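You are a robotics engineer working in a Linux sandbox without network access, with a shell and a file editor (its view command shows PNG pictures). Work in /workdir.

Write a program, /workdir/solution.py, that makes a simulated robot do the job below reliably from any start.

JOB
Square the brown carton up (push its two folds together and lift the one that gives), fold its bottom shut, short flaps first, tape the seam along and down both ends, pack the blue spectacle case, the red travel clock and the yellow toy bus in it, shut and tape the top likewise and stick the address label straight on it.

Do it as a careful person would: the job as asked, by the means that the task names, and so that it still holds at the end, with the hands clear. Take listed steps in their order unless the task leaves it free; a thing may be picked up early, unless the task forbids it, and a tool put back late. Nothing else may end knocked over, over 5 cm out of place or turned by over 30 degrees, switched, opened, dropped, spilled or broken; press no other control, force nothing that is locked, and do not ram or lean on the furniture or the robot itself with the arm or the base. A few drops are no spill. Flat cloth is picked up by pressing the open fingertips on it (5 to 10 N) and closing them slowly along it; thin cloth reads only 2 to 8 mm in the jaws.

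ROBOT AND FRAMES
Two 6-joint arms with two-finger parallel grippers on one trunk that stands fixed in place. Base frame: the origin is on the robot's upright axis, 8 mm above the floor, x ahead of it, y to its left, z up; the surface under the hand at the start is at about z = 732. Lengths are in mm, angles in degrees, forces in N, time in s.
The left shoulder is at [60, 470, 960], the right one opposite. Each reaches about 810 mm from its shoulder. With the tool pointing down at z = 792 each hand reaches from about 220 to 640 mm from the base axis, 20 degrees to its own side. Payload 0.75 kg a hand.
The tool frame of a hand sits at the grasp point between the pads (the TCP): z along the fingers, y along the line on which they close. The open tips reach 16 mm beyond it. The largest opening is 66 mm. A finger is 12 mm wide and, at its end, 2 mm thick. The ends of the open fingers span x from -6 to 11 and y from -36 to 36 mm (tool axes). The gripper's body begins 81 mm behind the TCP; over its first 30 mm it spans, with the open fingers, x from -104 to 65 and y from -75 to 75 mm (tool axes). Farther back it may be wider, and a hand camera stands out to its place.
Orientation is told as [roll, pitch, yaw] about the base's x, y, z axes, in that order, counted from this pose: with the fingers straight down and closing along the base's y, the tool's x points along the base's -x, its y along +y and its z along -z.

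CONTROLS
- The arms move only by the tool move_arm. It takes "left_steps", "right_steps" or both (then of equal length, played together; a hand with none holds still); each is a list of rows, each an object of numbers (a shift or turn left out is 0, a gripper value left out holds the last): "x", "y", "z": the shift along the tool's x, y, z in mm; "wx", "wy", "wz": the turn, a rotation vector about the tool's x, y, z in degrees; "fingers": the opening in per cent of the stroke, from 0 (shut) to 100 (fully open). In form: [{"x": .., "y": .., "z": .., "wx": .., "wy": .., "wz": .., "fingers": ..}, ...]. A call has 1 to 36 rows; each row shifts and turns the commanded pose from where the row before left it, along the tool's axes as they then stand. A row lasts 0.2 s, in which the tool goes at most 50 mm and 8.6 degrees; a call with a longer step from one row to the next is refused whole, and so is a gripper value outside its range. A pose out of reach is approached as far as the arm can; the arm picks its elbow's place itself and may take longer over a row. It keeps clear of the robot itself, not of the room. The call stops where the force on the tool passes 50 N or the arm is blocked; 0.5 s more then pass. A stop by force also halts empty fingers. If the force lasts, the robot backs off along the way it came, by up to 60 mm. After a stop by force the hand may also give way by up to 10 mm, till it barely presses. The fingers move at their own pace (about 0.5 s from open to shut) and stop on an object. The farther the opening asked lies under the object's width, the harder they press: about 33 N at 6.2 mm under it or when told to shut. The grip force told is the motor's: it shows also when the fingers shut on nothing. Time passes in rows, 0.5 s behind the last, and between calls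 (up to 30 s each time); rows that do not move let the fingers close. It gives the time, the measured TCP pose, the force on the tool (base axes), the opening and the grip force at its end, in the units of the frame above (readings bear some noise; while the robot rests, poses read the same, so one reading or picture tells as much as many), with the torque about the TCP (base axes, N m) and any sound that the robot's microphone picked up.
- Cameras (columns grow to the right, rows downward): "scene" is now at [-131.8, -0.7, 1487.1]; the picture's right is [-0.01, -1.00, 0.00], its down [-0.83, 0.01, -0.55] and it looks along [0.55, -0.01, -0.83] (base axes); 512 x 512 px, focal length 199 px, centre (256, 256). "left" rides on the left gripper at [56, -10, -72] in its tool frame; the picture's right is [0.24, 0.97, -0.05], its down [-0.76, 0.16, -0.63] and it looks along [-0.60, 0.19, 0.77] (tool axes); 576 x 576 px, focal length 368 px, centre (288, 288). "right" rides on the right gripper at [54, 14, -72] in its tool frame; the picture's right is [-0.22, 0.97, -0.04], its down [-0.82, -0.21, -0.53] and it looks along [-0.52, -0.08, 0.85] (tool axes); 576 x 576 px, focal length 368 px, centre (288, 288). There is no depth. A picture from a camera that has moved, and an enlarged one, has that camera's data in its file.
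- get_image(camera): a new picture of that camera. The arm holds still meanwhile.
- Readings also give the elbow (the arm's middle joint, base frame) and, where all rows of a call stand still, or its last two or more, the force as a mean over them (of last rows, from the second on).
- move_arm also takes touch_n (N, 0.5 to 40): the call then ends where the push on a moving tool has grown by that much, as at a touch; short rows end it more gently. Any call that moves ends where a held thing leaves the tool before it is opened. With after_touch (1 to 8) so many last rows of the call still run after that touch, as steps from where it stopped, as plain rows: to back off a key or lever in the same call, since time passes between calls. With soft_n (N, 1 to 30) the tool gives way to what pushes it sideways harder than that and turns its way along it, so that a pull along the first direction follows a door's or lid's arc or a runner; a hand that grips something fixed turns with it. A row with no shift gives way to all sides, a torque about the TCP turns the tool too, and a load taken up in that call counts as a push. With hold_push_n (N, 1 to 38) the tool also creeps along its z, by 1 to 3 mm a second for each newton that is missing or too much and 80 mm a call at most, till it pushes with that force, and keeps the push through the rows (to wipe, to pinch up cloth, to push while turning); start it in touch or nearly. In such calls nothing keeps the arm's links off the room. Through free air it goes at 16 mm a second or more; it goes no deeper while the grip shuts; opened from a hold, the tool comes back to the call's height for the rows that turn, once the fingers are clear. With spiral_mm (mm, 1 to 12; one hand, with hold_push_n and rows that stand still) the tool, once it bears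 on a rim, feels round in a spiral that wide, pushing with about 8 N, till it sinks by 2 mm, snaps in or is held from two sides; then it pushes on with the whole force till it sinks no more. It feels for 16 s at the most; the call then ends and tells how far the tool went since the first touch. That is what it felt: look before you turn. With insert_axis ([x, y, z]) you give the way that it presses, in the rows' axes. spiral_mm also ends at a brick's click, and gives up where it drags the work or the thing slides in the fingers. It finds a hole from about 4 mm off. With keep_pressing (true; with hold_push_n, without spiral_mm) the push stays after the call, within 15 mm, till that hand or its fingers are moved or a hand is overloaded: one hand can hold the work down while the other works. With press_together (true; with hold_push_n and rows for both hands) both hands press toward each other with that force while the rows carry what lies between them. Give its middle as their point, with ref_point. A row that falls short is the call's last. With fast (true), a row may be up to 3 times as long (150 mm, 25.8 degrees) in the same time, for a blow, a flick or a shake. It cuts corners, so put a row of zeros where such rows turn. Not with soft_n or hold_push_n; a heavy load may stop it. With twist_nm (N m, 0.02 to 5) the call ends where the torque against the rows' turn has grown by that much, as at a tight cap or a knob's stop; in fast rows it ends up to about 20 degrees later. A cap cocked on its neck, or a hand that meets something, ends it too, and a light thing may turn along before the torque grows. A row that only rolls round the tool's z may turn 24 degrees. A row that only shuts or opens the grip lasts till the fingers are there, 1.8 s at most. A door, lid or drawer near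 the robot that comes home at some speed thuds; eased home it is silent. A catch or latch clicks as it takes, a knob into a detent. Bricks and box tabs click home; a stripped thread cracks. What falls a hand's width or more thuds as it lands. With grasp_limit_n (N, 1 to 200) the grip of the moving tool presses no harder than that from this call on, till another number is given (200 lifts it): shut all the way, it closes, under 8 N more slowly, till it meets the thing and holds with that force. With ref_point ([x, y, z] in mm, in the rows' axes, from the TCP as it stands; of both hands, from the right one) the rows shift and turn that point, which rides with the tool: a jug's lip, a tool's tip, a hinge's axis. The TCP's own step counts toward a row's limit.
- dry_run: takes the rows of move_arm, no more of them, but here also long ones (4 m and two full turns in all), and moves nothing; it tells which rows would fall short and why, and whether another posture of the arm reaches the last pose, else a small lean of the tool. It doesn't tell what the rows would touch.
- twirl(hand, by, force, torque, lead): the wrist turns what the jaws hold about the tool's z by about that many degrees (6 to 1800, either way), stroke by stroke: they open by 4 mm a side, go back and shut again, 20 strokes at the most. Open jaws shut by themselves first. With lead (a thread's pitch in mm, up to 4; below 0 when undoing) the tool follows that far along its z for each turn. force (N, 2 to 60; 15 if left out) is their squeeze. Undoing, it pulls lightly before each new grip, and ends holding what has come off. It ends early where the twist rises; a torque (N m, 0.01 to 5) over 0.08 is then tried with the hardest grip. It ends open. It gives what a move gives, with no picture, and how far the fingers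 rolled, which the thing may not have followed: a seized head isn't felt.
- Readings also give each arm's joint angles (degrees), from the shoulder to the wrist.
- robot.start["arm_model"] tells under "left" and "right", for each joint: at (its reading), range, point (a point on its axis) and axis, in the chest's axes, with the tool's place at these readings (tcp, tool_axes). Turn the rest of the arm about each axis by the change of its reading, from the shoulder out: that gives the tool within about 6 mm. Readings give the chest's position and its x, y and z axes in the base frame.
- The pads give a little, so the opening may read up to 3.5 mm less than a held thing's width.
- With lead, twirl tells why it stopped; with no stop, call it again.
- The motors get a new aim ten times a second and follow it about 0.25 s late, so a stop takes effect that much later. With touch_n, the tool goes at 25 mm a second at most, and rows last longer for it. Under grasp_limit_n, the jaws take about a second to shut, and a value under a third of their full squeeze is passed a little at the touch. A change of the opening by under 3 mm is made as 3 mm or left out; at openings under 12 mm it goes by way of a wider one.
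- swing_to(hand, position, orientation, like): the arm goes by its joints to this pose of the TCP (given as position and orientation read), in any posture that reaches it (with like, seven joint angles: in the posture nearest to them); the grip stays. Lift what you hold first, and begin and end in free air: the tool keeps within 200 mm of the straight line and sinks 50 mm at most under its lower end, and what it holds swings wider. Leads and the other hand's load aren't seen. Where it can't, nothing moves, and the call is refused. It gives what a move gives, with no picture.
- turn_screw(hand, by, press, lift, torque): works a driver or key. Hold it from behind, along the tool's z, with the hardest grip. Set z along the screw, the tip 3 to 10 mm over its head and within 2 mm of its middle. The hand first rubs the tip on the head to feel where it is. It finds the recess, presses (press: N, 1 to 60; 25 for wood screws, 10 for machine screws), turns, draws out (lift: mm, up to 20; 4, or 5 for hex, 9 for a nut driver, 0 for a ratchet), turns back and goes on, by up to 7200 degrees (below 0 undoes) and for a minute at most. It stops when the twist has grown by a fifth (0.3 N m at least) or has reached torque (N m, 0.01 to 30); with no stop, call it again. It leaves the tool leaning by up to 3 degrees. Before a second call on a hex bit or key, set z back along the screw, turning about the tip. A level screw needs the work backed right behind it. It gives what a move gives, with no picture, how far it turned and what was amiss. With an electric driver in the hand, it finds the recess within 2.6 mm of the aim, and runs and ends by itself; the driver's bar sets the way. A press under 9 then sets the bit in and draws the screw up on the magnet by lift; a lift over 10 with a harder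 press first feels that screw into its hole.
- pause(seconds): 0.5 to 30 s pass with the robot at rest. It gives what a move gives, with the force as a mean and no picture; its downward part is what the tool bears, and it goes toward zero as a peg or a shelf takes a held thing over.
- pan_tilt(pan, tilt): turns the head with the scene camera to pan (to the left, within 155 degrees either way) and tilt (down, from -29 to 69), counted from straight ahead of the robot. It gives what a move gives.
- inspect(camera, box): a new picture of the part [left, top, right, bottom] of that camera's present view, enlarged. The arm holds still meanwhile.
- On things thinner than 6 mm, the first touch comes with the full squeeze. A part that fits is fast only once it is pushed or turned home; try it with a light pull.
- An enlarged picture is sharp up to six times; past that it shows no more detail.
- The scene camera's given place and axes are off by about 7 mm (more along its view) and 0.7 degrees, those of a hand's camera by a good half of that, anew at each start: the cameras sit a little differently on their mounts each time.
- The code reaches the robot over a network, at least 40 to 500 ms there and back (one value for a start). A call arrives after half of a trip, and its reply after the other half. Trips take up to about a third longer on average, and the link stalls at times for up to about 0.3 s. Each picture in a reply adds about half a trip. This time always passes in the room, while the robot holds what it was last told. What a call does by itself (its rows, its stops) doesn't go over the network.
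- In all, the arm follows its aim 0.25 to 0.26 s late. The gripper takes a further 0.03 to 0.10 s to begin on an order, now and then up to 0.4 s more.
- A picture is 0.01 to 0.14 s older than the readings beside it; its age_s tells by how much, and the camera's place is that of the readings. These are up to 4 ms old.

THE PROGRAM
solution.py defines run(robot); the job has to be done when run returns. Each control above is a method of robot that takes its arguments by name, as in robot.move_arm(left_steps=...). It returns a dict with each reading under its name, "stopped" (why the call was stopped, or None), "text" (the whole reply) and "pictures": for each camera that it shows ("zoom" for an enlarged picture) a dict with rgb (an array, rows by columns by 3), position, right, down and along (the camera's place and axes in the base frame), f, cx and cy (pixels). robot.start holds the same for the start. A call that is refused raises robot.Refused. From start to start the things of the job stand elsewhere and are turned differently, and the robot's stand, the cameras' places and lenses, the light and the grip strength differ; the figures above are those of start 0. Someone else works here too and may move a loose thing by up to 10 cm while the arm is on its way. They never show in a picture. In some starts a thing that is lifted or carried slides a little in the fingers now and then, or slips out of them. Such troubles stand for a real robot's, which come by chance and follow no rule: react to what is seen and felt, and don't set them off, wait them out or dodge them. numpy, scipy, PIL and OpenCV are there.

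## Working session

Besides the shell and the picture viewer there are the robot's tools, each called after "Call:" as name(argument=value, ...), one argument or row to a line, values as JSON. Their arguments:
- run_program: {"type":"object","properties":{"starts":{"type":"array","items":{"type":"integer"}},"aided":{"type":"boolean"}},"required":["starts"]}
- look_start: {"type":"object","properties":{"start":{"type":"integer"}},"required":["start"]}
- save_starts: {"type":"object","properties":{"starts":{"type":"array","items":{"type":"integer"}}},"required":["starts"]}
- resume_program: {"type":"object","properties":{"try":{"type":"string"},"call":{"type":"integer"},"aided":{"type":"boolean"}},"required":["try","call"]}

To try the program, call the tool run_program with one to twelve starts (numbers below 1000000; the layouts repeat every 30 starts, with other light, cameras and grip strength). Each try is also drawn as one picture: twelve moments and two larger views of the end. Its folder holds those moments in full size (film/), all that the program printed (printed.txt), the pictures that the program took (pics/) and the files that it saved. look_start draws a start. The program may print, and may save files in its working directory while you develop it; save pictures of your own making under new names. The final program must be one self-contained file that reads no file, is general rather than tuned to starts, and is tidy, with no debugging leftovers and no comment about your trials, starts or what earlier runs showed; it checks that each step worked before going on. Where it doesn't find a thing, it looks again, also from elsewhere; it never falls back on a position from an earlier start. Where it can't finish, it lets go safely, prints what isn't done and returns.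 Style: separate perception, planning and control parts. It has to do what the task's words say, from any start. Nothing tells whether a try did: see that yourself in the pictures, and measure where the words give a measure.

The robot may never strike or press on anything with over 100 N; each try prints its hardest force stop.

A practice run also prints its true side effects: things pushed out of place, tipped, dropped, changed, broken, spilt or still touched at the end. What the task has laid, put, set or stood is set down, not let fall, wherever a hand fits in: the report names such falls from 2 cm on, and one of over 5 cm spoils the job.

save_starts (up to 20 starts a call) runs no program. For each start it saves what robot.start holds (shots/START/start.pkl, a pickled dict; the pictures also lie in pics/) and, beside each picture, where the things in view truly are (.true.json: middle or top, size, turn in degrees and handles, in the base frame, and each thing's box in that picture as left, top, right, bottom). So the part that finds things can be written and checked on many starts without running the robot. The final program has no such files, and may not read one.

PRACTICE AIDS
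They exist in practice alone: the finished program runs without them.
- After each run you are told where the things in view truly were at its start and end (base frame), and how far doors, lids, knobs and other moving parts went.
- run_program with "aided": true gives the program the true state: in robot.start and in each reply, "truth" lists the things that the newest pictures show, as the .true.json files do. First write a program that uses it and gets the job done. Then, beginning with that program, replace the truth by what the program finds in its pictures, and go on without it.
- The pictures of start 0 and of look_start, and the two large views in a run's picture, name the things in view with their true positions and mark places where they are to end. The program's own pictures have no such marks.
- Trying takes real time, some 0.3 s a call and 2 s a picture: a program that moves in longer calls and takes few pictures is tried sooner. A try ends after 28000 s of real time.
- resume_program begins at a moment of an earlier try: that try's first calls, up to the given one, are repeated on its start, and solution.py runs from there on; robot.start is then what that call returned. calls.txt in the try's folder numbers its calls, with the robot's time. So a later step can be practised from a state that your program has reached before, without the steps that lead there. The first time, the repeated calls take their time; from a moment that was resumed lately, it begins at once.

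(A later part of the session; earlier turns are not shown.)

```bash
cd /workdir; ls runs | tail -3; for r in 125 116; do bash dev/s.sh ${r}_start15 get_ready | sed '/== square_up/q' | grep -v "advance\|^fits\|view\|set_down\|release\|press_folds\|take_folds" | cut -c1-90 | head -24; done; grep -m1 "meet the robot" runs/125_start15/log.txt; sed -n 1,135p src/i_plan_steps.py
```

```text
125_start56
125_start6
126_start30
## 125_start15
== get_ready done #59 t=114
  carton q=0.30 len=1796 [272,-417,747] yaw -111 corner 2.8 [0,0,0,0]
  carton q=0.31 len=1776 [273,-418,747] yaw -111 corner 2 [0,0,0,0]
room 0.87 [80,147,21] case
found spectacle case ([318,-74,764],60,np.float64(1.27))
there 0.56 294
#65 sinks_to L [314,-76,768] sf[4,1,1] F[0,-1,0] w66
#66 sinks_to L [313,-75,754] sf[5,0,3] F[0,2,0] w66
#67 grasp L [313,-75,754] sf[5,0,3] F[0,3,1] w52
#68 pick_up L [315,-78,810] sf[2,3,-3] F[-1,0,-2] w52
#75 withdraw L [404,176,817] sf[-1,-1,-1] F[0,0,-1] w66
found spectacle case ([405,177,764],-16,np.float64(1.26))
  carton q=0.30 len=1777 [273,-418,747] yaw -111 corner 2 [0,0,0,0]
room 0.87 [80,147,21]
#80 drag R [302,-347,756] sf[-2,-1,0] F[0,0,2] w0
#103 drag R [322,-189,781] sf[0,0,1] F[0,0,-2] w0
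  carton q=0.33 len=1409 [273,-246,747] yaw -130.4 corner 2.3 [0,0,0,0]
  carton q=0.30 len=1317 [273,-247,747] yaw -130.4 corner 2 [0,0,0,0]
room 0.62 [109,1,35]
#108 !! move_arm  ["right hand out of reach,approached as far as the arm can: row 4 (row 4
#108 drag R [216,-314,768] sf[-2,-2,-9] F[1,0,0] w0
#133 drag R [327,-310,809] sf[-3,-2,-18] F[0,-1,-2] w0
  carton q=0.29 len=1524 [272,-246,747] yaw -131 corner 3.5 [0,0,0,0]
## 116_start15
== get_ready done #62 t=116
  carton q=0.30 len=1797 [271,-419,748] yaw -110.7 corner 3 [0,0,0,0]
  carton q=0.29 len=1789 [272,-421,748] yaw -110.5 corner 2 [0,0,0,0]
room 0.91 [79,151,20] case
found spectacle case ([389,-127,765],59,np.float64(1.28))
#67 drag L [385,-128,785] sf[4,1,-2] F[-3,3,3] w0
#79 drag L [328,-108,815] sf[0,1,-2] F[0,0,-2] w0
PRINT Once more,since the spectacle case had to be pulled nearer.
found spectacle case ([332,-107,765],59,np.float64(1.28))
there 0.55 278
#84 straddle L [329,-110,758] sf[3,0,1] F[0,0,1] w66
#85 grasp L [328,-110,758] sf[4,0,1] F[-1,2,2] w54
#86 pick_up L [330,-112,813] sf[2,2,-5] F[0,-2,-2] w54
#93 withdraw L [404,175,818] sf[-1,-1,-1] F[0,-2,-1] w66
found spectacle case ([404,175,765],-17,np.float64(1.27))
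  carton q=0.29 len=1792 [272,-421,748] yaw -110.5 corner 2 [0,0,0,0]
room 0.91 [79,151,20]
#98 drag R [300,-351,757] sf[-2,0,0] F[1,0,1] w0
#128 drag R [320,-189,776] sf[2,-1,0] F[0,-1,-2] w0
  carton q=0.26 len=1578 [293,-255,748] yaw -107 corner 5.2 [0,0,0,0]
  carton q=0.27 len=1733 [298,-257,748] yaw -107.3 corner 2 [0,0,0,0]
room 0.62 [52,9,12]
#133 drag L [317,-188,760] sf[3,2,-4] F[-2,4,1] w0 R [273,-343,760] sf[-1,0,0] F[0,0,2] w0
#108 !! move_arm  ["right hand out of reach, approached as far as the arm can: row 4 (row 4: the arm would meet the robot's body; short by 8.0 mm and 0.0 degrees)"]
# ======================================================================================
# Planning: where the hands go in each step
# ======================================================================================

PARKED = {'left': tip_pose((250, 440, 1030), tool_axes(0, 10)),
          'right': tip_pose((270, -530, 1110), tool_axes(-15, 30))}
# Fingertips (x, y, z, facing, lean, roll) of the left and the right hand as they are shown to the camera.
SHOWN = [((400, 120, 880, 120, 20, 120), (360, -180, 880, 90, 20, 130)),
         ((330, 90, 880, 180, 20, 170), (320, -370, 880, 90, 20, 140)),
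         ((300, -80, 880, -90, 40, -130), (300, -480, 880, 60, 40, 130)),
         ((250, 50, 1000, -150, 60, -170), (320, -200, 1000, 120, 20, 150)),
         ((390, 140, 880, -120, 40, -150), (250, -80, 1000, 90, 60, 140)),
         ((240, 190, 1000, -90, 20, -130), (350, -90, 880, 90, 40, 130)),
         ((300, 250, 880, -90, 40, -140), (260, -130, 1000, -120, 20, -120)),
         ((300, -60, 880, -90, 40, -130), (310, -510, 880, -120, 0, -70))]


def choose_place(scene, options, slacks):
    """The first good place for the carton, and the items that have to be put aside for it.

    slacks(place, boxes) yields what has to hold. The first option is where the carton is, for which less will do."""
    def best(places, but):
        slack = least(functools.partial(slacks, boxes=scene.boxes(but)))
        return best_of(places, lambda place: slack(place) / (0.35 if place is options[0] else 0.8))

    free = best(options, ITEMS)
    if not free:
        return free
    as_it_is = best(options, ())
    if as_it_is.slack < min(free.slack, 0.8):
        in_the_way = [thing for thing in scene.lying(ITEMS)
                      if best([free.option], set(ITEMS) - {thing.kind}).slack < min(free.slack, 1)]
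        later = scene.imagined(as_it_is.option)
        if not as_it_is or all(plan_aside(scene, thing) or not plan_item_grasp(later, thing) for thing in in_the_way):
            return free._replace(option=(free.option, [thing.kind for thing in in_the_way]))
    return as_it_is._replace(option=(as_it_is.option, []))


def from_above(pose):
    return [pose.shifted(65 * UP), pose.shifted(30 * UP), pose]


def plan_touch(scene, side, near):
    """A pose with the shut fingers on a free spot of the table."""
    places = scene.places(near, 200, 25)
    places = places[scene.edge_distance(places) > 50]
    room = Room(side, scene.boxes() + [scene.carton.box], 0)
    return room.choose(([tip_pose(place, tool_axes(-45 * SIDES[side], 5))]
                        for place in sorted(places, key=lambda place: norm(place[:2] - near))), 35)


def plan_peek(scene, side, spot):
    """A pose from which a hand's camera sees a spot on the table that is hidden from the head's."""
    room = Room(side, scene.boxes() + [scene.carton.box, scene.top(-60)])
    axes = (tool_axes(-SIDES[side] * facing, lean) for facing, lean in around((105, 135, 75, 45), (-10, 5, -25)))
    return room.choose(([Pose(spot - each @ IN_SIGHT, each)] for each in axes), 30)


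class FoldGrip(namedtuple('FoldGrip', 'side lean roll rise', defaults=[0.0])):
    """The upper edges of the fingertips, set into one of the lying carton's two folds or a little higher."""

    def edge(self, tool):
        return tool.at((8.2 if self.roll else -1.7, 0, TIP[2]))

    def pose(self, carton, back=0.0, up=0.0):
        """The tool's pose at the fold, or back and up from it; never lower than with the fingertips on the table."""
        sign = SIDES[self.side]
        spot = carton.tube.at(-sign * (LENGTH * EX + WIDTH * carton.across) / 2) + carton.base.R @ (-sign * back, 0, up)
        spot[2] = max(spot[2], carton.base.p[2] + 10 * sin(self.lean)) + self.rise
        straightened = np.interp(carton.corner, (HALF_OPEN, PAST_SQUARE), (0, 17 * (sign < 0)))
        axes = tool_axes(carton.base.yaw + 90 - 90 * sign, self.lean - straightened, self.roll)
        return Pose(spot - self.edge(Pose(np.zeros(3), axes)), axes)


FOLD_GRIPS = {'left': [FoldGrip('left', lean, 0) for lean in (27, 25, 30)],
              'right': [FoldGrip('right', 20, 180), FoldGrip('right', 28, 0), FoldGrip('right', 15, 180)]}
FOLD_WIDTHS = {'left': 14, 'right': 44}
BACKSTOP = FoldGrip('left', 40, 0, 6)
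HALF_OPEN, PAST_SQUARE, OVERBENT = 60.0, 91.0, 135.0


def plan_opening(carton, boxes):
    """How each hand takes its fold of the lying carton."""
    shapes = [carton._replace(corner=corner) for corner in (carton.corner, 35, HALF_OPEN)]
    grips, slack = {}, 1.0
    for side, options in FOLD_GRIPS.items():
        room = Room(side, boxes, FOLD_WIDTHS[side])
        choice = best_of(options, lambda grip: room.slack([grip.pose(carton, 10), *map(grip.pose, shapes)]))
        if not choice:
            return choice
        grips[side], slack = choice.option, min(slack, choice.slack)
    return Choice(grips, min(slack, Blocks([ROBOT_PLATE]).gaps(shapes[1].outline()).min() / 20 - 0.4))


@functools.lru_cache(maxsize=None)
def sites(table):
    """Places for the standing carton within reach of both hands, the best first."""
    near = around(either_way(75, 15), either_way(80, 20), either_way(15, 5))
    far = around(either_way(80, 20), (0, -110, 110, -140, 150, 190, 230), (0, -15, -30, -45))
    return [upright(395 + x, y - 90, table, yaw - 44) for x, y, yaw in near + far]


def plan_lift_by_flap(carton, site, boxes):
    """Poses in which the right hand nears the carton's upper or back flap, pinches it, lifts it and stands it on a site."""
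    def way(turn, tilt, roll):
        def pinch(shape, tilt=0):
            hinge = shape.hinge(BACK)
            return tip_pose(hinge.at((0, -2 - tilt / 4, 26)), hinge.R @ rot_x(tilt) @ tool_axes(0, 0, roll) @ rot_y(turn))

        grasp, down = pinch(carton, tilt), pinch(carton._replace(base=site, lying=False))
        return [grasp.shifted(carton.tube.R @ (0, 0, 60)), grasp, pinch(carton, min(tilt, 10)).shifted(lift * UP),
                down.shifted(36 * UP), down]

    tilts, lift = ((25, 35), 130) if carton.lying else ((0,), 36)
    return Room('right', boxes, 50).choose(way(*values) for values in around(either_way(45, 15), tilts, (0, 180)))


def plan_bending_place(scene, carton, right, boxes):
    """The carton moved to where there is room to bend it past square and to pick it up."""
    rooms = {side: Room(side, boxes, FOLD_WIDTHS[side]) for side in SIDES}
    site = upright(385, -125, scene.table, -42)

    def slacks(moved):
        shapes = [moved._replace(corner=corner) for corner in (HALF_OPEN, PAST_SQUARE, OVERBENT)]
        yield rooms['left'].slack([BACKSTOP.pose(moved)])
        yield scene.edge_distance(moved.middle) / 50 - 1.2
        yield rooms['left'].blocks.gaps(np.vstack([shape.outline() for shape in shapes])).min() / 12
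        yield rooms['right'].slack([right.pose(shape) for shape in shapes])
        yield plan_lift_by_flap(shapes[1], site, boxes).slack

    return best_of((carton._replace(base=carton.base @ upright(x, y, 0, turn)) for x, y, turn in
                    around((0, 30, 60, 90), either_way(25, 25), either_way(12, 12))), least(slacks))


def plan_flat_place(scene):
```

```bash
cd /workdir; cat > tmp/x.py <<'E'
def trial(job):
    self=job; rig=job.rig; L=job.arms['left']; R=job.arms['right']; sign=1
    for roll,lean,width in ((0,58,20),(0,34,20),(0,45,20),(0,20,20),(0,34,0),(-90,42,0),(-90,42,20),(-90,30,20),(-135,42,0),(180,42,20),(180,35,0),(180,20,0)):
        c=self.look_over(self.scene.carton,shear=0); t0=rig.robot.T['brown carton']
        sign=1 if c.base.p[0]<378 else -1
        axes=tool_axes(c.base.yaw-50,lean,roll)
        above,down=pressing(c.rim.at((-20,45,BOARD+2)),axes,width,-12*UP,70)
        if Room('left',self.scene.boxes(),width).slack([above,down])<=0: log('NO',roll,lean); continue
        self.travel('left',above.pose,width)
        rig.move(step=8,rest=1,left=down); p0=L.tip; PEEP(job); t0=rig.robot.T['brown carton']
        rig.move(step=4,rest=1,left=down._replace(pose=down.pose.shifted(sign*16*c.base.R[:,0]),push=down.push+sign*5*c.base.R[:,0])); PEEP(job); t1=rig.robot.T['brown carton']
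        spot=lambda t: upright(*t['centre'],t['yaw']).at((-20,117,0))
        log('TRY',roll,lean,width,'hand',f1((L.tip-p0)@c.base.R[:,0]),'carton',f1((spot(t1)-spot(t0))@c.base.R[:,0]),'F',f1(L.force@c.base.R),'z',f1(c.rim.local(p0)[2]))
        rig.move(step=8,left=[L.pose,L.pose.shifted(80*UP)])
E
python3 build.py trial 125_start30 shut_bottom tmp/x.py
```

```text
/workdir/runs/125_start30 ['#152']
```

Call:
resume_program(
  try="125_start30",
  call=152,
  aided=true,
)

```text
start 30: the program ran to its end; ended at 637 s after 88 calls; force stops 0; side effects: none; picture: runs/127_start30/film.png
truly, at the start (base frame, mm): brown carton middle [372.0, -144.0, 733.0], turned -93.0 degrees; blue spectacle case middle [333.0, 194.0, 751.0], turned -2.0 degrees; brown carton inside top [327.0, -141.0, 805.0], turned -93.0 degrees; red travel clock middle [341.0, 298.0, 744.0], turned -43.0 degrees; yellow toy bus middle [354.0, 102.0, 752.0], turned -39.0 degrees; address label middle [507.0, 48.0, 807.0], turned -120.0 degrees; brown carton left bottom flap middle [292.0, -104.0, 740.0], turned to 0.0 degrees (shut 90.0, open 0.0); brown carton left wall middle [374.0, -109.0, 740.0], turned to 2.0 degrees (shut 90.0, open 0.0); brown carton front bottom flap middle [286.0, -139.0, 733.0], turned to 0.0 degrees (shut 90.0, open 0.0); brown carton left top flap middle [456.0, -113.0, 740.0], turned to 0.0 degrees (shut 90.0, open 0.0); brown carton front top flap middle [458.0, -149.0, 733.0], turned to 0.0 degrees (shut 90.0, open 0.0); brown carton back bottom flap middle [277.0, -278.0, 742.0], turned to 0.0 degrees (shut 90.0, open 0.0); brown carton back wall middle [363.0, -283.0, 742.0], turned to 178.0 degrees (shut 90.0, open 0.0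); label feeder middle [529.0, 35.0, 769.0], turned -120.0 degrees; brown carton back top flap middle [450.0, -288.0, 742.0], turned to 0.0 degrees (shut 90.0, open 0.0)
truly, at the end (base frame, mm): brown carton middle [359.0, -186.0, 853.0], turned -26.0 degrees; blue spectacle case middle [333.0, 194.0, 751.0], turned -2.0 degrees; brown carton inside top [391.0, -122.0, 898.0], turned -26.0 degrees; red travel clock middle [341.0, 298.0, 744.0], turned -43.0 degrees; yellow toy bus middle [354.0, 102.0, 752.0], turned -39.0 degrees; address label middle [507.0, 48.0, 807.0], turned -120.0 degrees; brown carton back bottom flap middle [417.0, -86.0, 925.0], turned to 53.2 degrees (shut 90.0, open 0.0); brown carton left bottom flap middle [330.0, -93.0, 900.0], turned to 90.5 degrees (shut 90.0, open 0.0); brown carton front bottom flap middle [371.0, -163.0, 929.0], turned to 45.9 degrees (shut 90.0, open 0.0); brown carton back wall middle [429.0, -60.0, 853.0], turned to 92.8 degrees (shut 90.0, open 0.0); brown carton right bottom flap middle [459.0, -154.0, 900.0], turned to 90.0 degrees (shut 90.0, open 0.0); brown carton left wall middle [299.0, -75.0, 853.0], turned to 87.2 degrees (shut 90.0, open 0.0); brown carton right wall middle [490.0, -171.0, 853.0], turned to 87.2 degrees (shut 90.0, open 0.0); brown carton back top flap middle [429.0, -61.0, 767.0], turned to 0.9 degrees (shut 90.0, open 0.0); brown carton left top flap middle [299.0, -75.0, 771.0], turned to -0.0 degrees (shut 90.0, open 0.0); brown carton front top flap middle [360.0, -186.0, 767.0], turned to 0.7 degrees (shut 90.0, open 0.0)
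truly, parts that move: brown carton left bottom flap turns from 90 (shut) to 0 (open) degrees: 0 at the start, 0 to 90.6 on the way, 90.5 at the end; brown carton left wall turns from 90 (shut) to 0 (open) degrees: 2 at the start, 2 to 87.7 on the way, 87.2 at the end; brown carton front bottom flap turns from 90 (shut) to 0 (open) degrees: 0 at the start, 0 to 46.2 on the way, 45.9 at the end; brown carton left top flap turns from 90 (shut) to 0 (open) degrees: 0 at the start, 0 to 0 on the way, -0 at the end; brown carton front top flap turns from 90 (shut) to 0 (open) degrees: 0 at the start, 0 to 1.2 on the way, 0.7 at the end; brown carton back bottom flap turns from 90 (shut) to 0 (open) degrees: 0 at the start, 0 to 90.3 on the way, 53.2 at the end; brown carton back wall turns from 90 (shut) to 0 (open) degrees: 178 at the start, 92.3 to 178 on the way, 92.8 at the end; brown carton back top flap turns from 90 (shut) to 0 (open) degrees: 0 at the start, -1.6 to 2.9 on the way, 0.9 at the end
```

```bash
cd /workdir; bash dev/s.sh 127_start30 | grep "TRY\|NO \|FAIL"
```

```text
TRY 0 58 20 hand -16 carton 0 F [2,1.6,12.2] z 9.0
TRY 0 34 20 hand 18.6 carton 19.8 F [-5.3,0.1,9.1] z 5.6
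TRY 0 45 20 hand -15.1 carton -16 F [5.5,-0.3,11.2] z 6.2
NO 0 20
TRY 0 34 0 hand 17.4 carton 15.9 F [-5,0.3,8.9] z 5.9
TRY -90 42 0 hand -16.1 carton -15 F [4,-1.1,8.9] z 3.1
TRY -90 42 20 hand 19 carton 20 F [-4.7,0.2,12.6] z 10.0
TRY -90 30 20 hand -17.9 carton -17.7 F [5.2,-0.2,11.7] z 7.7
TRY -135 42 0 hand -16.3 carton -15.8 F [5.8,-0.7,11.3] z 5.5
TRY 180 42 20 hand 20.1 carton 20.3 F [-3.4,-0.7,8.3] z 6.1
TRY 180 35 0 hand -15.5 carton -15.2 F [4.4,-1.4,10.7] z 5.7
TRY 180 20 0 hand 20.2 carton 18.9 F [-5.5,0.3,8.3] z 4.0
```

```bash
cd /workdir; sed -i 's/for roll,lean,width in .*/for roll,lean,width in ((180,46,16),(180,50,16),(180,54,16),(0,50,16),(0,54,16),(-90,56,0),(-90,64,0),(-160,46,0)):/; s/c.base.yaw-50/c.base.yaw-(50 if roll else 45)/' tmp/x.py; python3 build.py trial 125_start30 shut_bottom tmp/x.py; cd dev; cat > ../tmp/t.py <<'E'
import sys; sys.path.insert(0,'/workdir/dev')
from cp import *
res={}
runs=sorted(glob.glob('/workdir/runs/116_*')+glob.glob('/workdir/runs/125_*'))
for r in runs:
  for name in ('shut_bottom','shut_top'):
    try: j=load_job(r.split('/')[-1],name)
    except Exception: continue
    c=j.scene.carton; boxes=j.scene.boxes([GUN])
    K=Kinematics('right'); other=[]
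    for seat in (gun_grasp(),gun_grasp(52)):
      for t in [s[-1] for s in UP_AND_OVER[-1:]+ON_AND_DOWN]+ON_AND_DOWN[2]+CUTS+BACK_OVER+[Track(-10,BOARD,0,-7),Track(-60,BOARD,0,-22)]:
        p=t.goal(c,seat).pose
        other+=hand_boxes(p)+gun_load(seat).placed(p)+K.links(K.inverse(p))
    for turn in (45,52,60,75):
      for lean in (35,38,42,46):
        for roll in (180,):
            w=pressing(c.rim.at((-20,54,BOARD+2)),tool_axes(c.base.yaw-turn,lean,roll),14,NO_PUSH,30)
            room=Room('left',boxes,14); s=room.slack(w)
            R2=Room('left',other,14); q=R2.arm.inverse(w[1].pose); g=R2.gaps(q).min()
            res.setdefault((roll,turn,lean),[]).append((s,g,q[5],R2.arm.inverse(plan_seam_hold(c,boxes).option[1].pose)[5]))
for k,v in sorted(res.items()):
    v=np.array(v)
    print(k,'ok %.2f'%(v[:,0]>0).mean(),'gap',np.round(np.percentile(v[:,1],[0,50])),np.round(np.percentile(v[:,2],[0,50,100])),np.round(np.percentile(v[:,3],[0,50,100])))
E
OMP_NUM_THREADS=1 python3 ../tmp/t.py
```

```text
/workdir/runs/125_start30 ['#152']
(180, 45, 35) ok 1.00 gap [2. 2.] [113. 129. 142.] [ 9. 37. 49.]
(180, 45, 38) ok 1.00 gap [6. 6.] [107. 124. 138.] [ 9. 37. 49.]
(180, 45, 42) ok 1.00 gap [10. 10.] [ 97. 117. 132.] [ 9. 37. 49.]
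(180, 45, 46) ok 1.00 gap [14. 14.] [ 87. 110. 124.] [ 9. 37. 49.]
(180, 52, 35) ok 0.94 gap [9. 9.] [106. 121. 133.] [ 9. 37. 49.]
(180, 52, 38) ok 0.94 gap [13. 13.] [101. 117. 129.] [ 9. 37. 49.]
(180, 52, 42) ok 1.00 gap [15. 15.] [ 93. 111. 123.] [ 9. 37. 49.]
(180, 52, 46) ok 1.00 gap [15. 15.] [ 85. 104. 116.] [ 9. 37. 49.]
(180, 60, 35) ok 0.89 gap [ 9. 11.] [100. 114. 126.] [ 9. 37. 49.]
(180, 60, 38) ok 0.91 gap [14. 15.] [ 95. 111. 122.] [ 9. 37. 49.]
(180, 60, 42) ok 0.94 gap [15. 15.] [ 89. 105. 117.] [ 9. 37. 49.]
(180, 60, 46) ok 0.94 gap [16. 16.] [ 82.  99. 111.] [ 9. 37. 49.]
(180, 75, 35) ok 0.69 gap [ 7. 15.] [ 90. 103. 116.] [ 9. 37. 49.]
(180, 75, 38) ok 0.71 gap [ 9. 17.] [ 87. 100. 113.] [ 9. 37. 49.]
(180, 75, 42) ok 0.77 gap [ 9. 17.] [ 83.  97. 112.] [ 9. 37. 49.]
(180, 75, 46) ok 0.77 gap [ 9. 17.] [ 79.  93. 110.] [ 9. 37. 49.]
```

Call:
resume_program(
  try="125_start30",
  call=152,
  aided=true,
)

```text
start 30: the program ran to its end; ended at 565 s after 63 calls; force stops 0; side effects: none; picture: runs/128_start30/film.png
truly, at the start (base frame, mm): brown carton middle [372.0, -144.0, 733.0], turned -93.0 degrees; blue spectacle case middle [333.0, 194.0, 751.0], turned -2.0 degrees; brown carton inside top [327.0, -141.0, 805.0], turned -93.0 degrees; red travel clock middle [341.0, 298.0, 744.0], turned -43.0 degrees; yellow toy bus middle [354.0, 102.0, 752.0], turned -39.0 degrees; address label middle [507.0, 48.0, 807.0], turned -120.0 degrees; brown carton left bottom flap middle [292.0, -104.0, 740.0], turned to 0.0 degrees (shut 90.0, open 0.0); brown carton left wall middle [374.0, -109.0, 740.0], turned to 2.0 degrees (shut 90.0, open 0.0); brown carton front bottom flap middle [286.0, -139.0, 733.0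], turned to 0.0 degrees (shut 90.0, open 0.0); brown carton left top flap middle [456.0, -113.0, 740.0], turned to 0.0 degrees (shut 90.0, open 0.0); brown carton front top flap middle [458.0, -149.0, 733.0], turned to 0.0 degrees (shut 90.0, open 0.0); brown carton back bottom flap middle [277.0, -278.0, 742.0], turned to 0.0 degrees (shut 90.0, open 0.0); brown carton back wall middle [363.0, -283.0, 742.0], turned to 178.0 degrees (shut 90.0, open 0.0); label feeder middle [529.0, 35.0, 769.0], turned -120.0 degrees; brown carton back top flap middle [450.0, -288.0, 742.0], turned to 0.0 degrees (shut 90.0, open 0.0)
truly, at the end (base frame, mm): brown carton middle [330.0, -166.0, 853.0], turned -33.0 degrees; blue spectacle case middle [333.0, 194.0, 751.0], turned -2.0 degrees; brown carton inside top [370.0, -106.0, 898.0], turned -33.0 degrees; red travel clock middle [341.0, 298.0, 744.0], turned -43.0 degrees; yellow toy bus middle [354.0, 102.0, 752.0], turned -39.0 degrees; address label middle [507.0, 48.0, 807.0], turned -120.0 degrees; brown carton back bottom flap middle [399.0, -74.0, 925.0], turned to 53.2 degrees (shut 90.0, open 0.0); brown carton left bottom flap middle [312.0, -70.0, 900.0], turned to 90.6 degrees (shut 90.0, open 0.0); brown carton front bottom flap middle [344.0, -145.0, 929.0], turned to 46.0 degrees (shut 90.0, open 0.0); brown carton right bottom flap middle [433.0, -146.0, 900.0], turned to 90.0 degrees (shut 90.0, open 0.0); brown carton back wall middle [414.0, -50.0, 853.0], turned to 92.8 degrees (shut 90.0, open 0.0); brown carton left wall middle [283.0, -49.0, 853.0], turned to 87.2 degrees (shut 90.0, open 0.0); brown carton back top flap middle [414.0, -50.0, 767.0], turned to 0.9 degrees (shut 90.0, open 0.0);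 brown carton left top flap middle [283.0, -49.0, 771.0], turned to -0.0 degrees (shut 90.0, open 0.0); brown carton right top flap middle [462.0, -166.0, 771.0], turned to 0.0 degrees (shut 90.0, open 0.0); brown carton front top flap middle [331.0, -166.0, 767.0], turned to 1.0 degrees (shut 90.0, open 0.0)
truly, parts that move: brown carton left bottom flap turns from 90 (shut) to 0 (open) degrees: 0 at the start, 0 to 90.6 on the way, 90.6 at the end; brown carton left wall turns from 90 (shut) to 0 (open) degrees: 2 at the start, 2 to 87.7 on the way, 87.2 at the end; brown carton front bottom flap turns from 90 (shut) to 0 (open) degrees: 0 at the start, 0 to 46.2 on the way, 46 at the end; brown carton left top flap turns from 90 (shut) to 0 (open) degrees: 0 at the start, 0 to 0 on the way, -0 at the end; brown carton front top flap turns from 90 (shut) to 0 (open) degrees: 0 at the start, 0 to 1.2 on the way, 1 at the end; brown carton back bottom flap turns from 90 (shut) to 0 (open) degrees: 0 at the start, 0 to 90.3 on the way, 53.2 at the end; brown carton back wall turns from 90 (shut) to 0 (open) degrees: 178 at the start, 92.3 to 178 on the way, 92.8 at the end; brown carton back top flap turns from 90 (shut) to 0 (open) degrees: 0 at the start, -0.6 to 2.6 on the way, 0.9 at the end
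```

```bash
cd /workdir; bash dev/s.sh 128_start30 | grep "TRY\|NO \|FAIL"
```

```text
TRY 180 46 16 hand -19.7 carton 0 F [3.6,-0.6,10.2] z 6.2
TRY 180 50 16 hand -19.5 carton 0 F [2,0.2,11.2] z 6.2
TRY 180 54 16 hand 21.1 carton 0 F [-1.7,0.3,9.6] z 5.9
TRY 0 50 16 hand 20.6 carton 0 F [-2.1,0.9,8.6] z 6.5
TRY 0 54 16 hand 20.9 carton 0 F [-2.1,-0.7,8.1] z 6.2
TRY -90 56 0 hand 16.9 carton 17.5 F [-3.8,0.6,7.7] z 2.8
TRY -90 64 0 hand -18.5 carton -16.9 F [4.2,-0.4,8.8] z 1.9
TRY -160 46 0 hand 19.1 carton 1.9 F [-4.1,-0.3,9.5] z 6.5
```

```bash
cd /workdir; wc -l src/*.py; grep -n "def plan_side_hold" -A45 src/j_plan_flaps.py; ls runs | tail -5
```

```text
   164 src/a_geom.py
   177 src/b_robot.py
   178 src/c_picture.py
   179 src/d_match.py
   181 src/e_things.py
   146 src/f_carton.py
   225 src/g_scene.py
   139 src/h_plan.py
   241 src/i_plan_steps.py
   389 src/j_plan_flaps.py
   128 src/k_plan_pack.py
    80 src/l_plan_gun.py
   173 src/m_control.py
   302 src/n_hands.py
   129 src/o_gun.py
   132 src/p_job.py
   237 src/q_job.py
   209 src/r_job.py
    44 src/y_main.py
   104 src/z_dev.py
  3557 total
172:def plan_side_hold(carton, boxes):
173-    """The left hand steadies the carton from beside the seam, clear of the gun. Both fingertips share the force."""
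174-    spot, push = carton.rim.at((-20, 53, BOARD + 3)), carton.base.R @ (-2, -1.5, -18)
175-    return Room('left', boxes, 20).choose(pressing(spot, tool_axes(carton.base.yaw - turn, lean), 20, push, 30)
176-                                          for turn, lean in around((60, 45), (58, 64)))
177-
178-
179-GUN_WEIGHT, CARTON_WEIGHT, ITEM_WEIGHT = 4.7, 1.0, 0.8
180-GUN_LEANS = (38, 35)    # of the fingers on the handle, for the wrist to follow the whole seam
181-DROOPED = 58            # the lean at which the handle meets the hand, if the grip is too weak for the gun's weight
182-
183-
184-def gun_grasp(lean=GUN_LEANS[0]):
185-    """The tool in the gun's frame."""
186-    return Pose(GUN_GRIP, tool_axes(0, lean, 180))
187-
188-
189-def gun_load(grasp):
190-    boxes = Thing(GUN, upright(0, 0, 0, 0), np.ones(3), 0).boxes()
191-    return Load.held_by(grasp, boxes, GUN_WEIGHT, ROLLER)
192-
193-
194-class Track(namedtuple('Track', 'x z normal pitch off', defaults=[0.0])):
195-    """A point of the tape's way in the carton's rim frame, the tilt of the surface there and that of the gun.
196-
197-    The roller presses on the point, or stands off it by so much."""
198-
199-    FORCES = {90: 7.0, 0: 11.0, -90: 9.0}
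200-    GIVE = 4.0      # of carton and jaws under these forces
201-
202-    def gun(self, carton):
203-        axes = rot_y(self.pitch) @ np.column_stack([-UP, EX, -EY])
204-        roller = vec(self.x, 0, self.z) + (ROLLER_RADIUS + self.off) * rot_y(self.normal) @ UP
205-        return carton.rim @ Pose(roller - axes @ ROLLER, axes)
206-
207-    def inward(self, carton):
208-        return -carton.rim.R @ rot_y(self.normal) @ UP
209-
210-    def goal(self, carton, seat, effort=1.0):
211-        """The goal for the right hand, given the tool's pose in the gun's frame."""
212-        force = 0.0 if self.off else effort * self.FORCES[self.normal]
213-        return Goal(self.gun(carton) @ seat, None, force * self.inward(carton))
214-
215-    def sunk(self, carton, gun):
216-        """How much deeper than it can be the roller seems to be, for a pose that the gun is thought to have."""
217-        return (gun.at(ROLLER) - self.gun(carton).at(ROLLER)) @ self.inward(carton) - self.GIVE
125_start56
125_start6
126_start30
127_start30
128_start30
```

```bash
cd /workdir; cat src/r_job.py | sed -n 1,230p
```

```text
class Taping(Folding):
    """Taping the seam with the gun in the right hand, while the left holds the carton."""

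    half_taped = False

    def hold_down(self, planner):
        """Press on the long flaps with the left hand till they lie flat."""
        above, down = planner(self.scene.carton, self.scene.boxes()).needed
        self.travel('left', above.pose, above.width)
        for more in (0, 6, 12):
            self.rig.move(step=8, rest=1, left=down._replace(push=down.push - more * UP))
            if abs(self.arms['left'].shortfall[2]) < 6:
                return
        raise Mishap('the long flaps do not lie flat')

    def press_roller(self, tracks, effort):
        """Roll along some tracks; correct the gun's seat by where the carton is felt, and tell by how much."""
        arm, carton = self.arms['right'], self.scene.carton
        rolled = self.rig.move(step=6, turn=3, right=[track.goal(carton, self.gun_seat, effort) for track in tracks])
        self.check_hold('right')
        gun, inward = arm.pose @ self.gun_seat.inverse(), tracks[-1].inward(carton)
        sunk, felt = tracks[-1].sunk(carton, gun), tracks[-1].felt(carton, gun)
        log('sunk', round(sunk, 1), f0(felt.at(ROLLER) - arm.pose.at(arm.load.contact)))
        aside = norm(np.cross(arm.shortfall, inward))
        if not rolled or aside > 18 or norm(felt.at(ROLLER) - arm.pose.at(arm.load.contact)) > 55:
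            raise Mishap('the roller has left its way')
        self.gun_seat = felt.inverse() @ arm.pose
        return sunk

    def roll_along(self, stretches):
        """Go over a stretch again, and harder, if the roller has hardly borne.

        If no tape is heard to come off, the roller is first looked at and set on anew."""
        for stretch in stretches:
            self.rig.heard.clear()
            sunk, again = self.press_roller(stretch, 1.0), stretch[-2:]
            if 'rip' not in self.rig.heard:
                self.see_gun_seat()
                sunk = self.press_roller([track._replace(off=8) for track in again[::-1]] + again, 1.1)
            for allowed in (4, 14 if stretch[-1].normal else 4):
                if sunk > allowed:
                    sunk = self.press_roller(again, 1.1)

    def cut_tape(self):
        for track in CUTS:
            if 'snap' not in self.rig.heard[-1:]:
                self.rig.move(step=8, turn=2, right=track.goal(self.scene.carton, self.gun_seat, 0.7))

    @persistent
    def draw_tape(self):
        scene = self.scene
        if self.half_taped:
            self.park('left')
            shapes = [scene.carton._replace(flaps=vec(angle, 90, angle, 90)) for angle in (FOLDED, 90)]
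            self.find_carton(scene.carton, ['left'], shear=0, shapes=shapes)
        if not self.has_room(taping_slacks, but=[GUN]):
            if self.gun_is_out:
                self.put_gun_back()
            self.settle(taping_slacks)
        carton = scene.carton
        self.wield_gun()
        if taping_slack(carton, scene.boxes(), self.gun_seat) <= 0:
            scene.gun_droops = True
            self.put_gun_down()
            raise Mishap('the tape gun droops too far')
        self.travel('left', *plan_seam_hold(carton, scene.boxes()).needed[0][:2])
        self.check_unmoved(self.find_carton(carton, ['left'], shear=0).base, carton.base)
        scene.carton, self.half_taped = carton, True
        self.hold_down(plan_seam_hold)
        self.rig.move(step=12, right=[track.goal(carton, self.gun_seat) for track in ONTO_RIGHT_END])
        self.roll_along(UP_AND_OVER)
        scene.carton = carton = carton._replace(flaps=np.full(4, 90.0))
        self.shift({'left': 30 * UP}, step=10)
        self.hold_down(plan_side_hold)
        self.roll_along(ON_AND_DOWN)
        self.cut_tape()
        self.rig.move(step=16, right=[track.goal(carton, self.gun_seat) for track in BACK_OVER])
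        self.shift({'left': 30 * UP}, step=10)
        self.half_taped = False

    def check_tape(self):
        plan = plan_end_view(self.look_over(self.scene.carton), self.scene.boxes())
        if not self.scene.seam_is_taped():
            raise Mishap('the tape has gaps')
        if plan:
            self.travel('right', plan.option, WIDEST)
            if not shows_tape(self.rig.hand_view('right'), self.scene.carton, RIGHT_END):
                raise Mishap('the tape does not reach down the right end')

    @persistent
    def tape_seam(self):
        self.draw_tape()
        self.put_gun_back()
        self.check_tape()


class Packing(Taping):
    """Putting the items in."""

    @persistent
    def pack_item(self, kind):
        scene = self.scene
        self.park(*SIDES)
        if scene.is_packed(kind):
            scene.taken.add(kind)
            return
        self.settle(filling_slacks)
        plan = plan_packing(scene, self.find(kind))
        if not plan:
            self.put_aside(kind)
            raise Mishap(f'the {kind.name} had to be laid ready')
        thing, lean = plan.option
        grasp = packing_grasp(thing, lean)
        self.pick_up(thing, grasp)
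        for _ in range(3):
            planned = scene.carton
            if packing_slack(planned, scene.fixtures(), thing, lean) <= 0:
                self.put_down(thing, thing.pose, grasp)
                raise Mishap('the carton has been moved out of reach')
            high, entering, low, tool = packing_way(planned, thing, lean)
            self.travel('left', high)
            if self.find_carton(planned, shear=0).base.gap(planned.base)[0] < 10 and not self.stood_back:
                break
        self.rig.move(step=12, left=[entering, low])
        self.check_hold('left')
        self.set_down('left', tool, 16)
        self.release('left', min(self.arms['left'].width + 9, WIDEST))
        self.rig.move(step=10, left=[tool.shifted(35 * packed_pose(planned, thing, lean).R[:, 2]), entering, high])
        scene.suppose_under(kind, tool.p)
        self.look_over(planned)
        if not scene.is_packed(kind) and scene.look_for(kind):
            raise Mishap(f'the {kind.name} is not in the carton')
        scene.taken.add(kind)

    def pack(self):
        for kind in ITEMS:
            self.pack_item(kind)


class Labelling(Packing):
    """Sticking the label on: the left hand lays it down, the right one presses it."""

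    @persistent
    def take_label(self):
        self.look_over(self.scene.carton)
        self.find(LABEL)
        grip = plan_label(self.scene, self.settle(labelling_slacks), self.scene.boxes()).needed
        near, before, *onto, peeled, lifted = grip.taking(self.scene)
        self.travel('left', near, 30)
        if self.scene.is_gone(LABEL):
            raise Mishap('the label is not where it was')
        self.rig.move(step=6, left=[before, *onto])
        self.rig.grip(left=0)
        self.rig.move(step=6, left=[peeled, lifted])
        return grip

    def bring_label(self, grip):
        """Carry the label to above its place on the carton; gives that place."""
        for _ in range(3):
            carton, boxes = self.scene.carton, self.scene.boxes()
            if min(laying_slack(carton, boxes, grip), plan_smoothing(carton, boxes).slack) <= 0:
                raise Trouble('the carton has been moved out of reach')
            self.arms['left'].load = HELD_LABEL
            self.travel('left', grip.laying(carton.rim @ LABEL_PLACE)[0])
            self.arms['left'].load = NO_LOAD
            if self.find_carton(carton, ['right'], shear=0).base.gap(carton.base)[0] < 10:
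                break
        return self.scene.carton.rim @ LABEL_PLACE

    @persistent
    def lay_label(self):
        """Lay the label on the carton, anew if it lies askew; gives the poses by which the hand lets go of it."""
        grip = self.take_label()
        aim = place = self.bring_label(grip)
        for tries_left in (2, 1, 0):
            self.rig.move(step=5, left=grip.laying(aim))
            seen = self.from_elsewhere(lambda: self.scene.look_at_label(place))
            if seen and (abs(seen.yaw - place.yaw) < 3 or not tries_left):
                return grip.leaving(aim)
            self.rig.move(step=5, left=grip.laying(aim)[::-1])
            if not seen:
                raise Mishap('the label has not come along')
            aim = place @ seen.inverse() @ aim

    def dab(self, spots, width, stay=False):
        """Press both right fingertips on the label at some spots along it."""
        carton = self.scene.carton
        axes = plan_smoothing(carton, self.scene.boxes()).needed
        goals = [Goal(tip_pose((carton.rim @ LABEL_PLACE).at((x, 0, height)), axes), width, -force * UP)
                 for x in spots for height, force in ((9, 0), (0, 0), (0, 10), (0, 10), (0, 10), (0, 0), (9, 0))]
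        if norm(self.arms['right'].tip - goals[0].pose.p) > 60:
            self.travel('right', goals[0].pose.shifted(40 * UP), width)
        self.rig.move(step=8, right=goals[:-2] if stay else goals)

    def stick_label(self):
        leaving = self.lay_label()
        self.dab((40, 14, -8), 44, stay=True)
        self.rig.grip(left=9)
        self.rig.move(step=4, left=leaving)
        self.shift({'right': 9 * UP}, step=8)
        self.dab(steps(48, 16), 54)
        self.dab(-steps(48, 16), 18)
        self.withdraw('right', 60)
        place = self.look_over(self.scene.carton).rim @ LABEL_PLACE
        seen = self.from_elsewhere(lambda: self.scene.look_at_label(place))
        if not seen or abs(seen.yaw - place.yaw) > 5:
            raise Trouble('the label does not lie straight on the carton')
```

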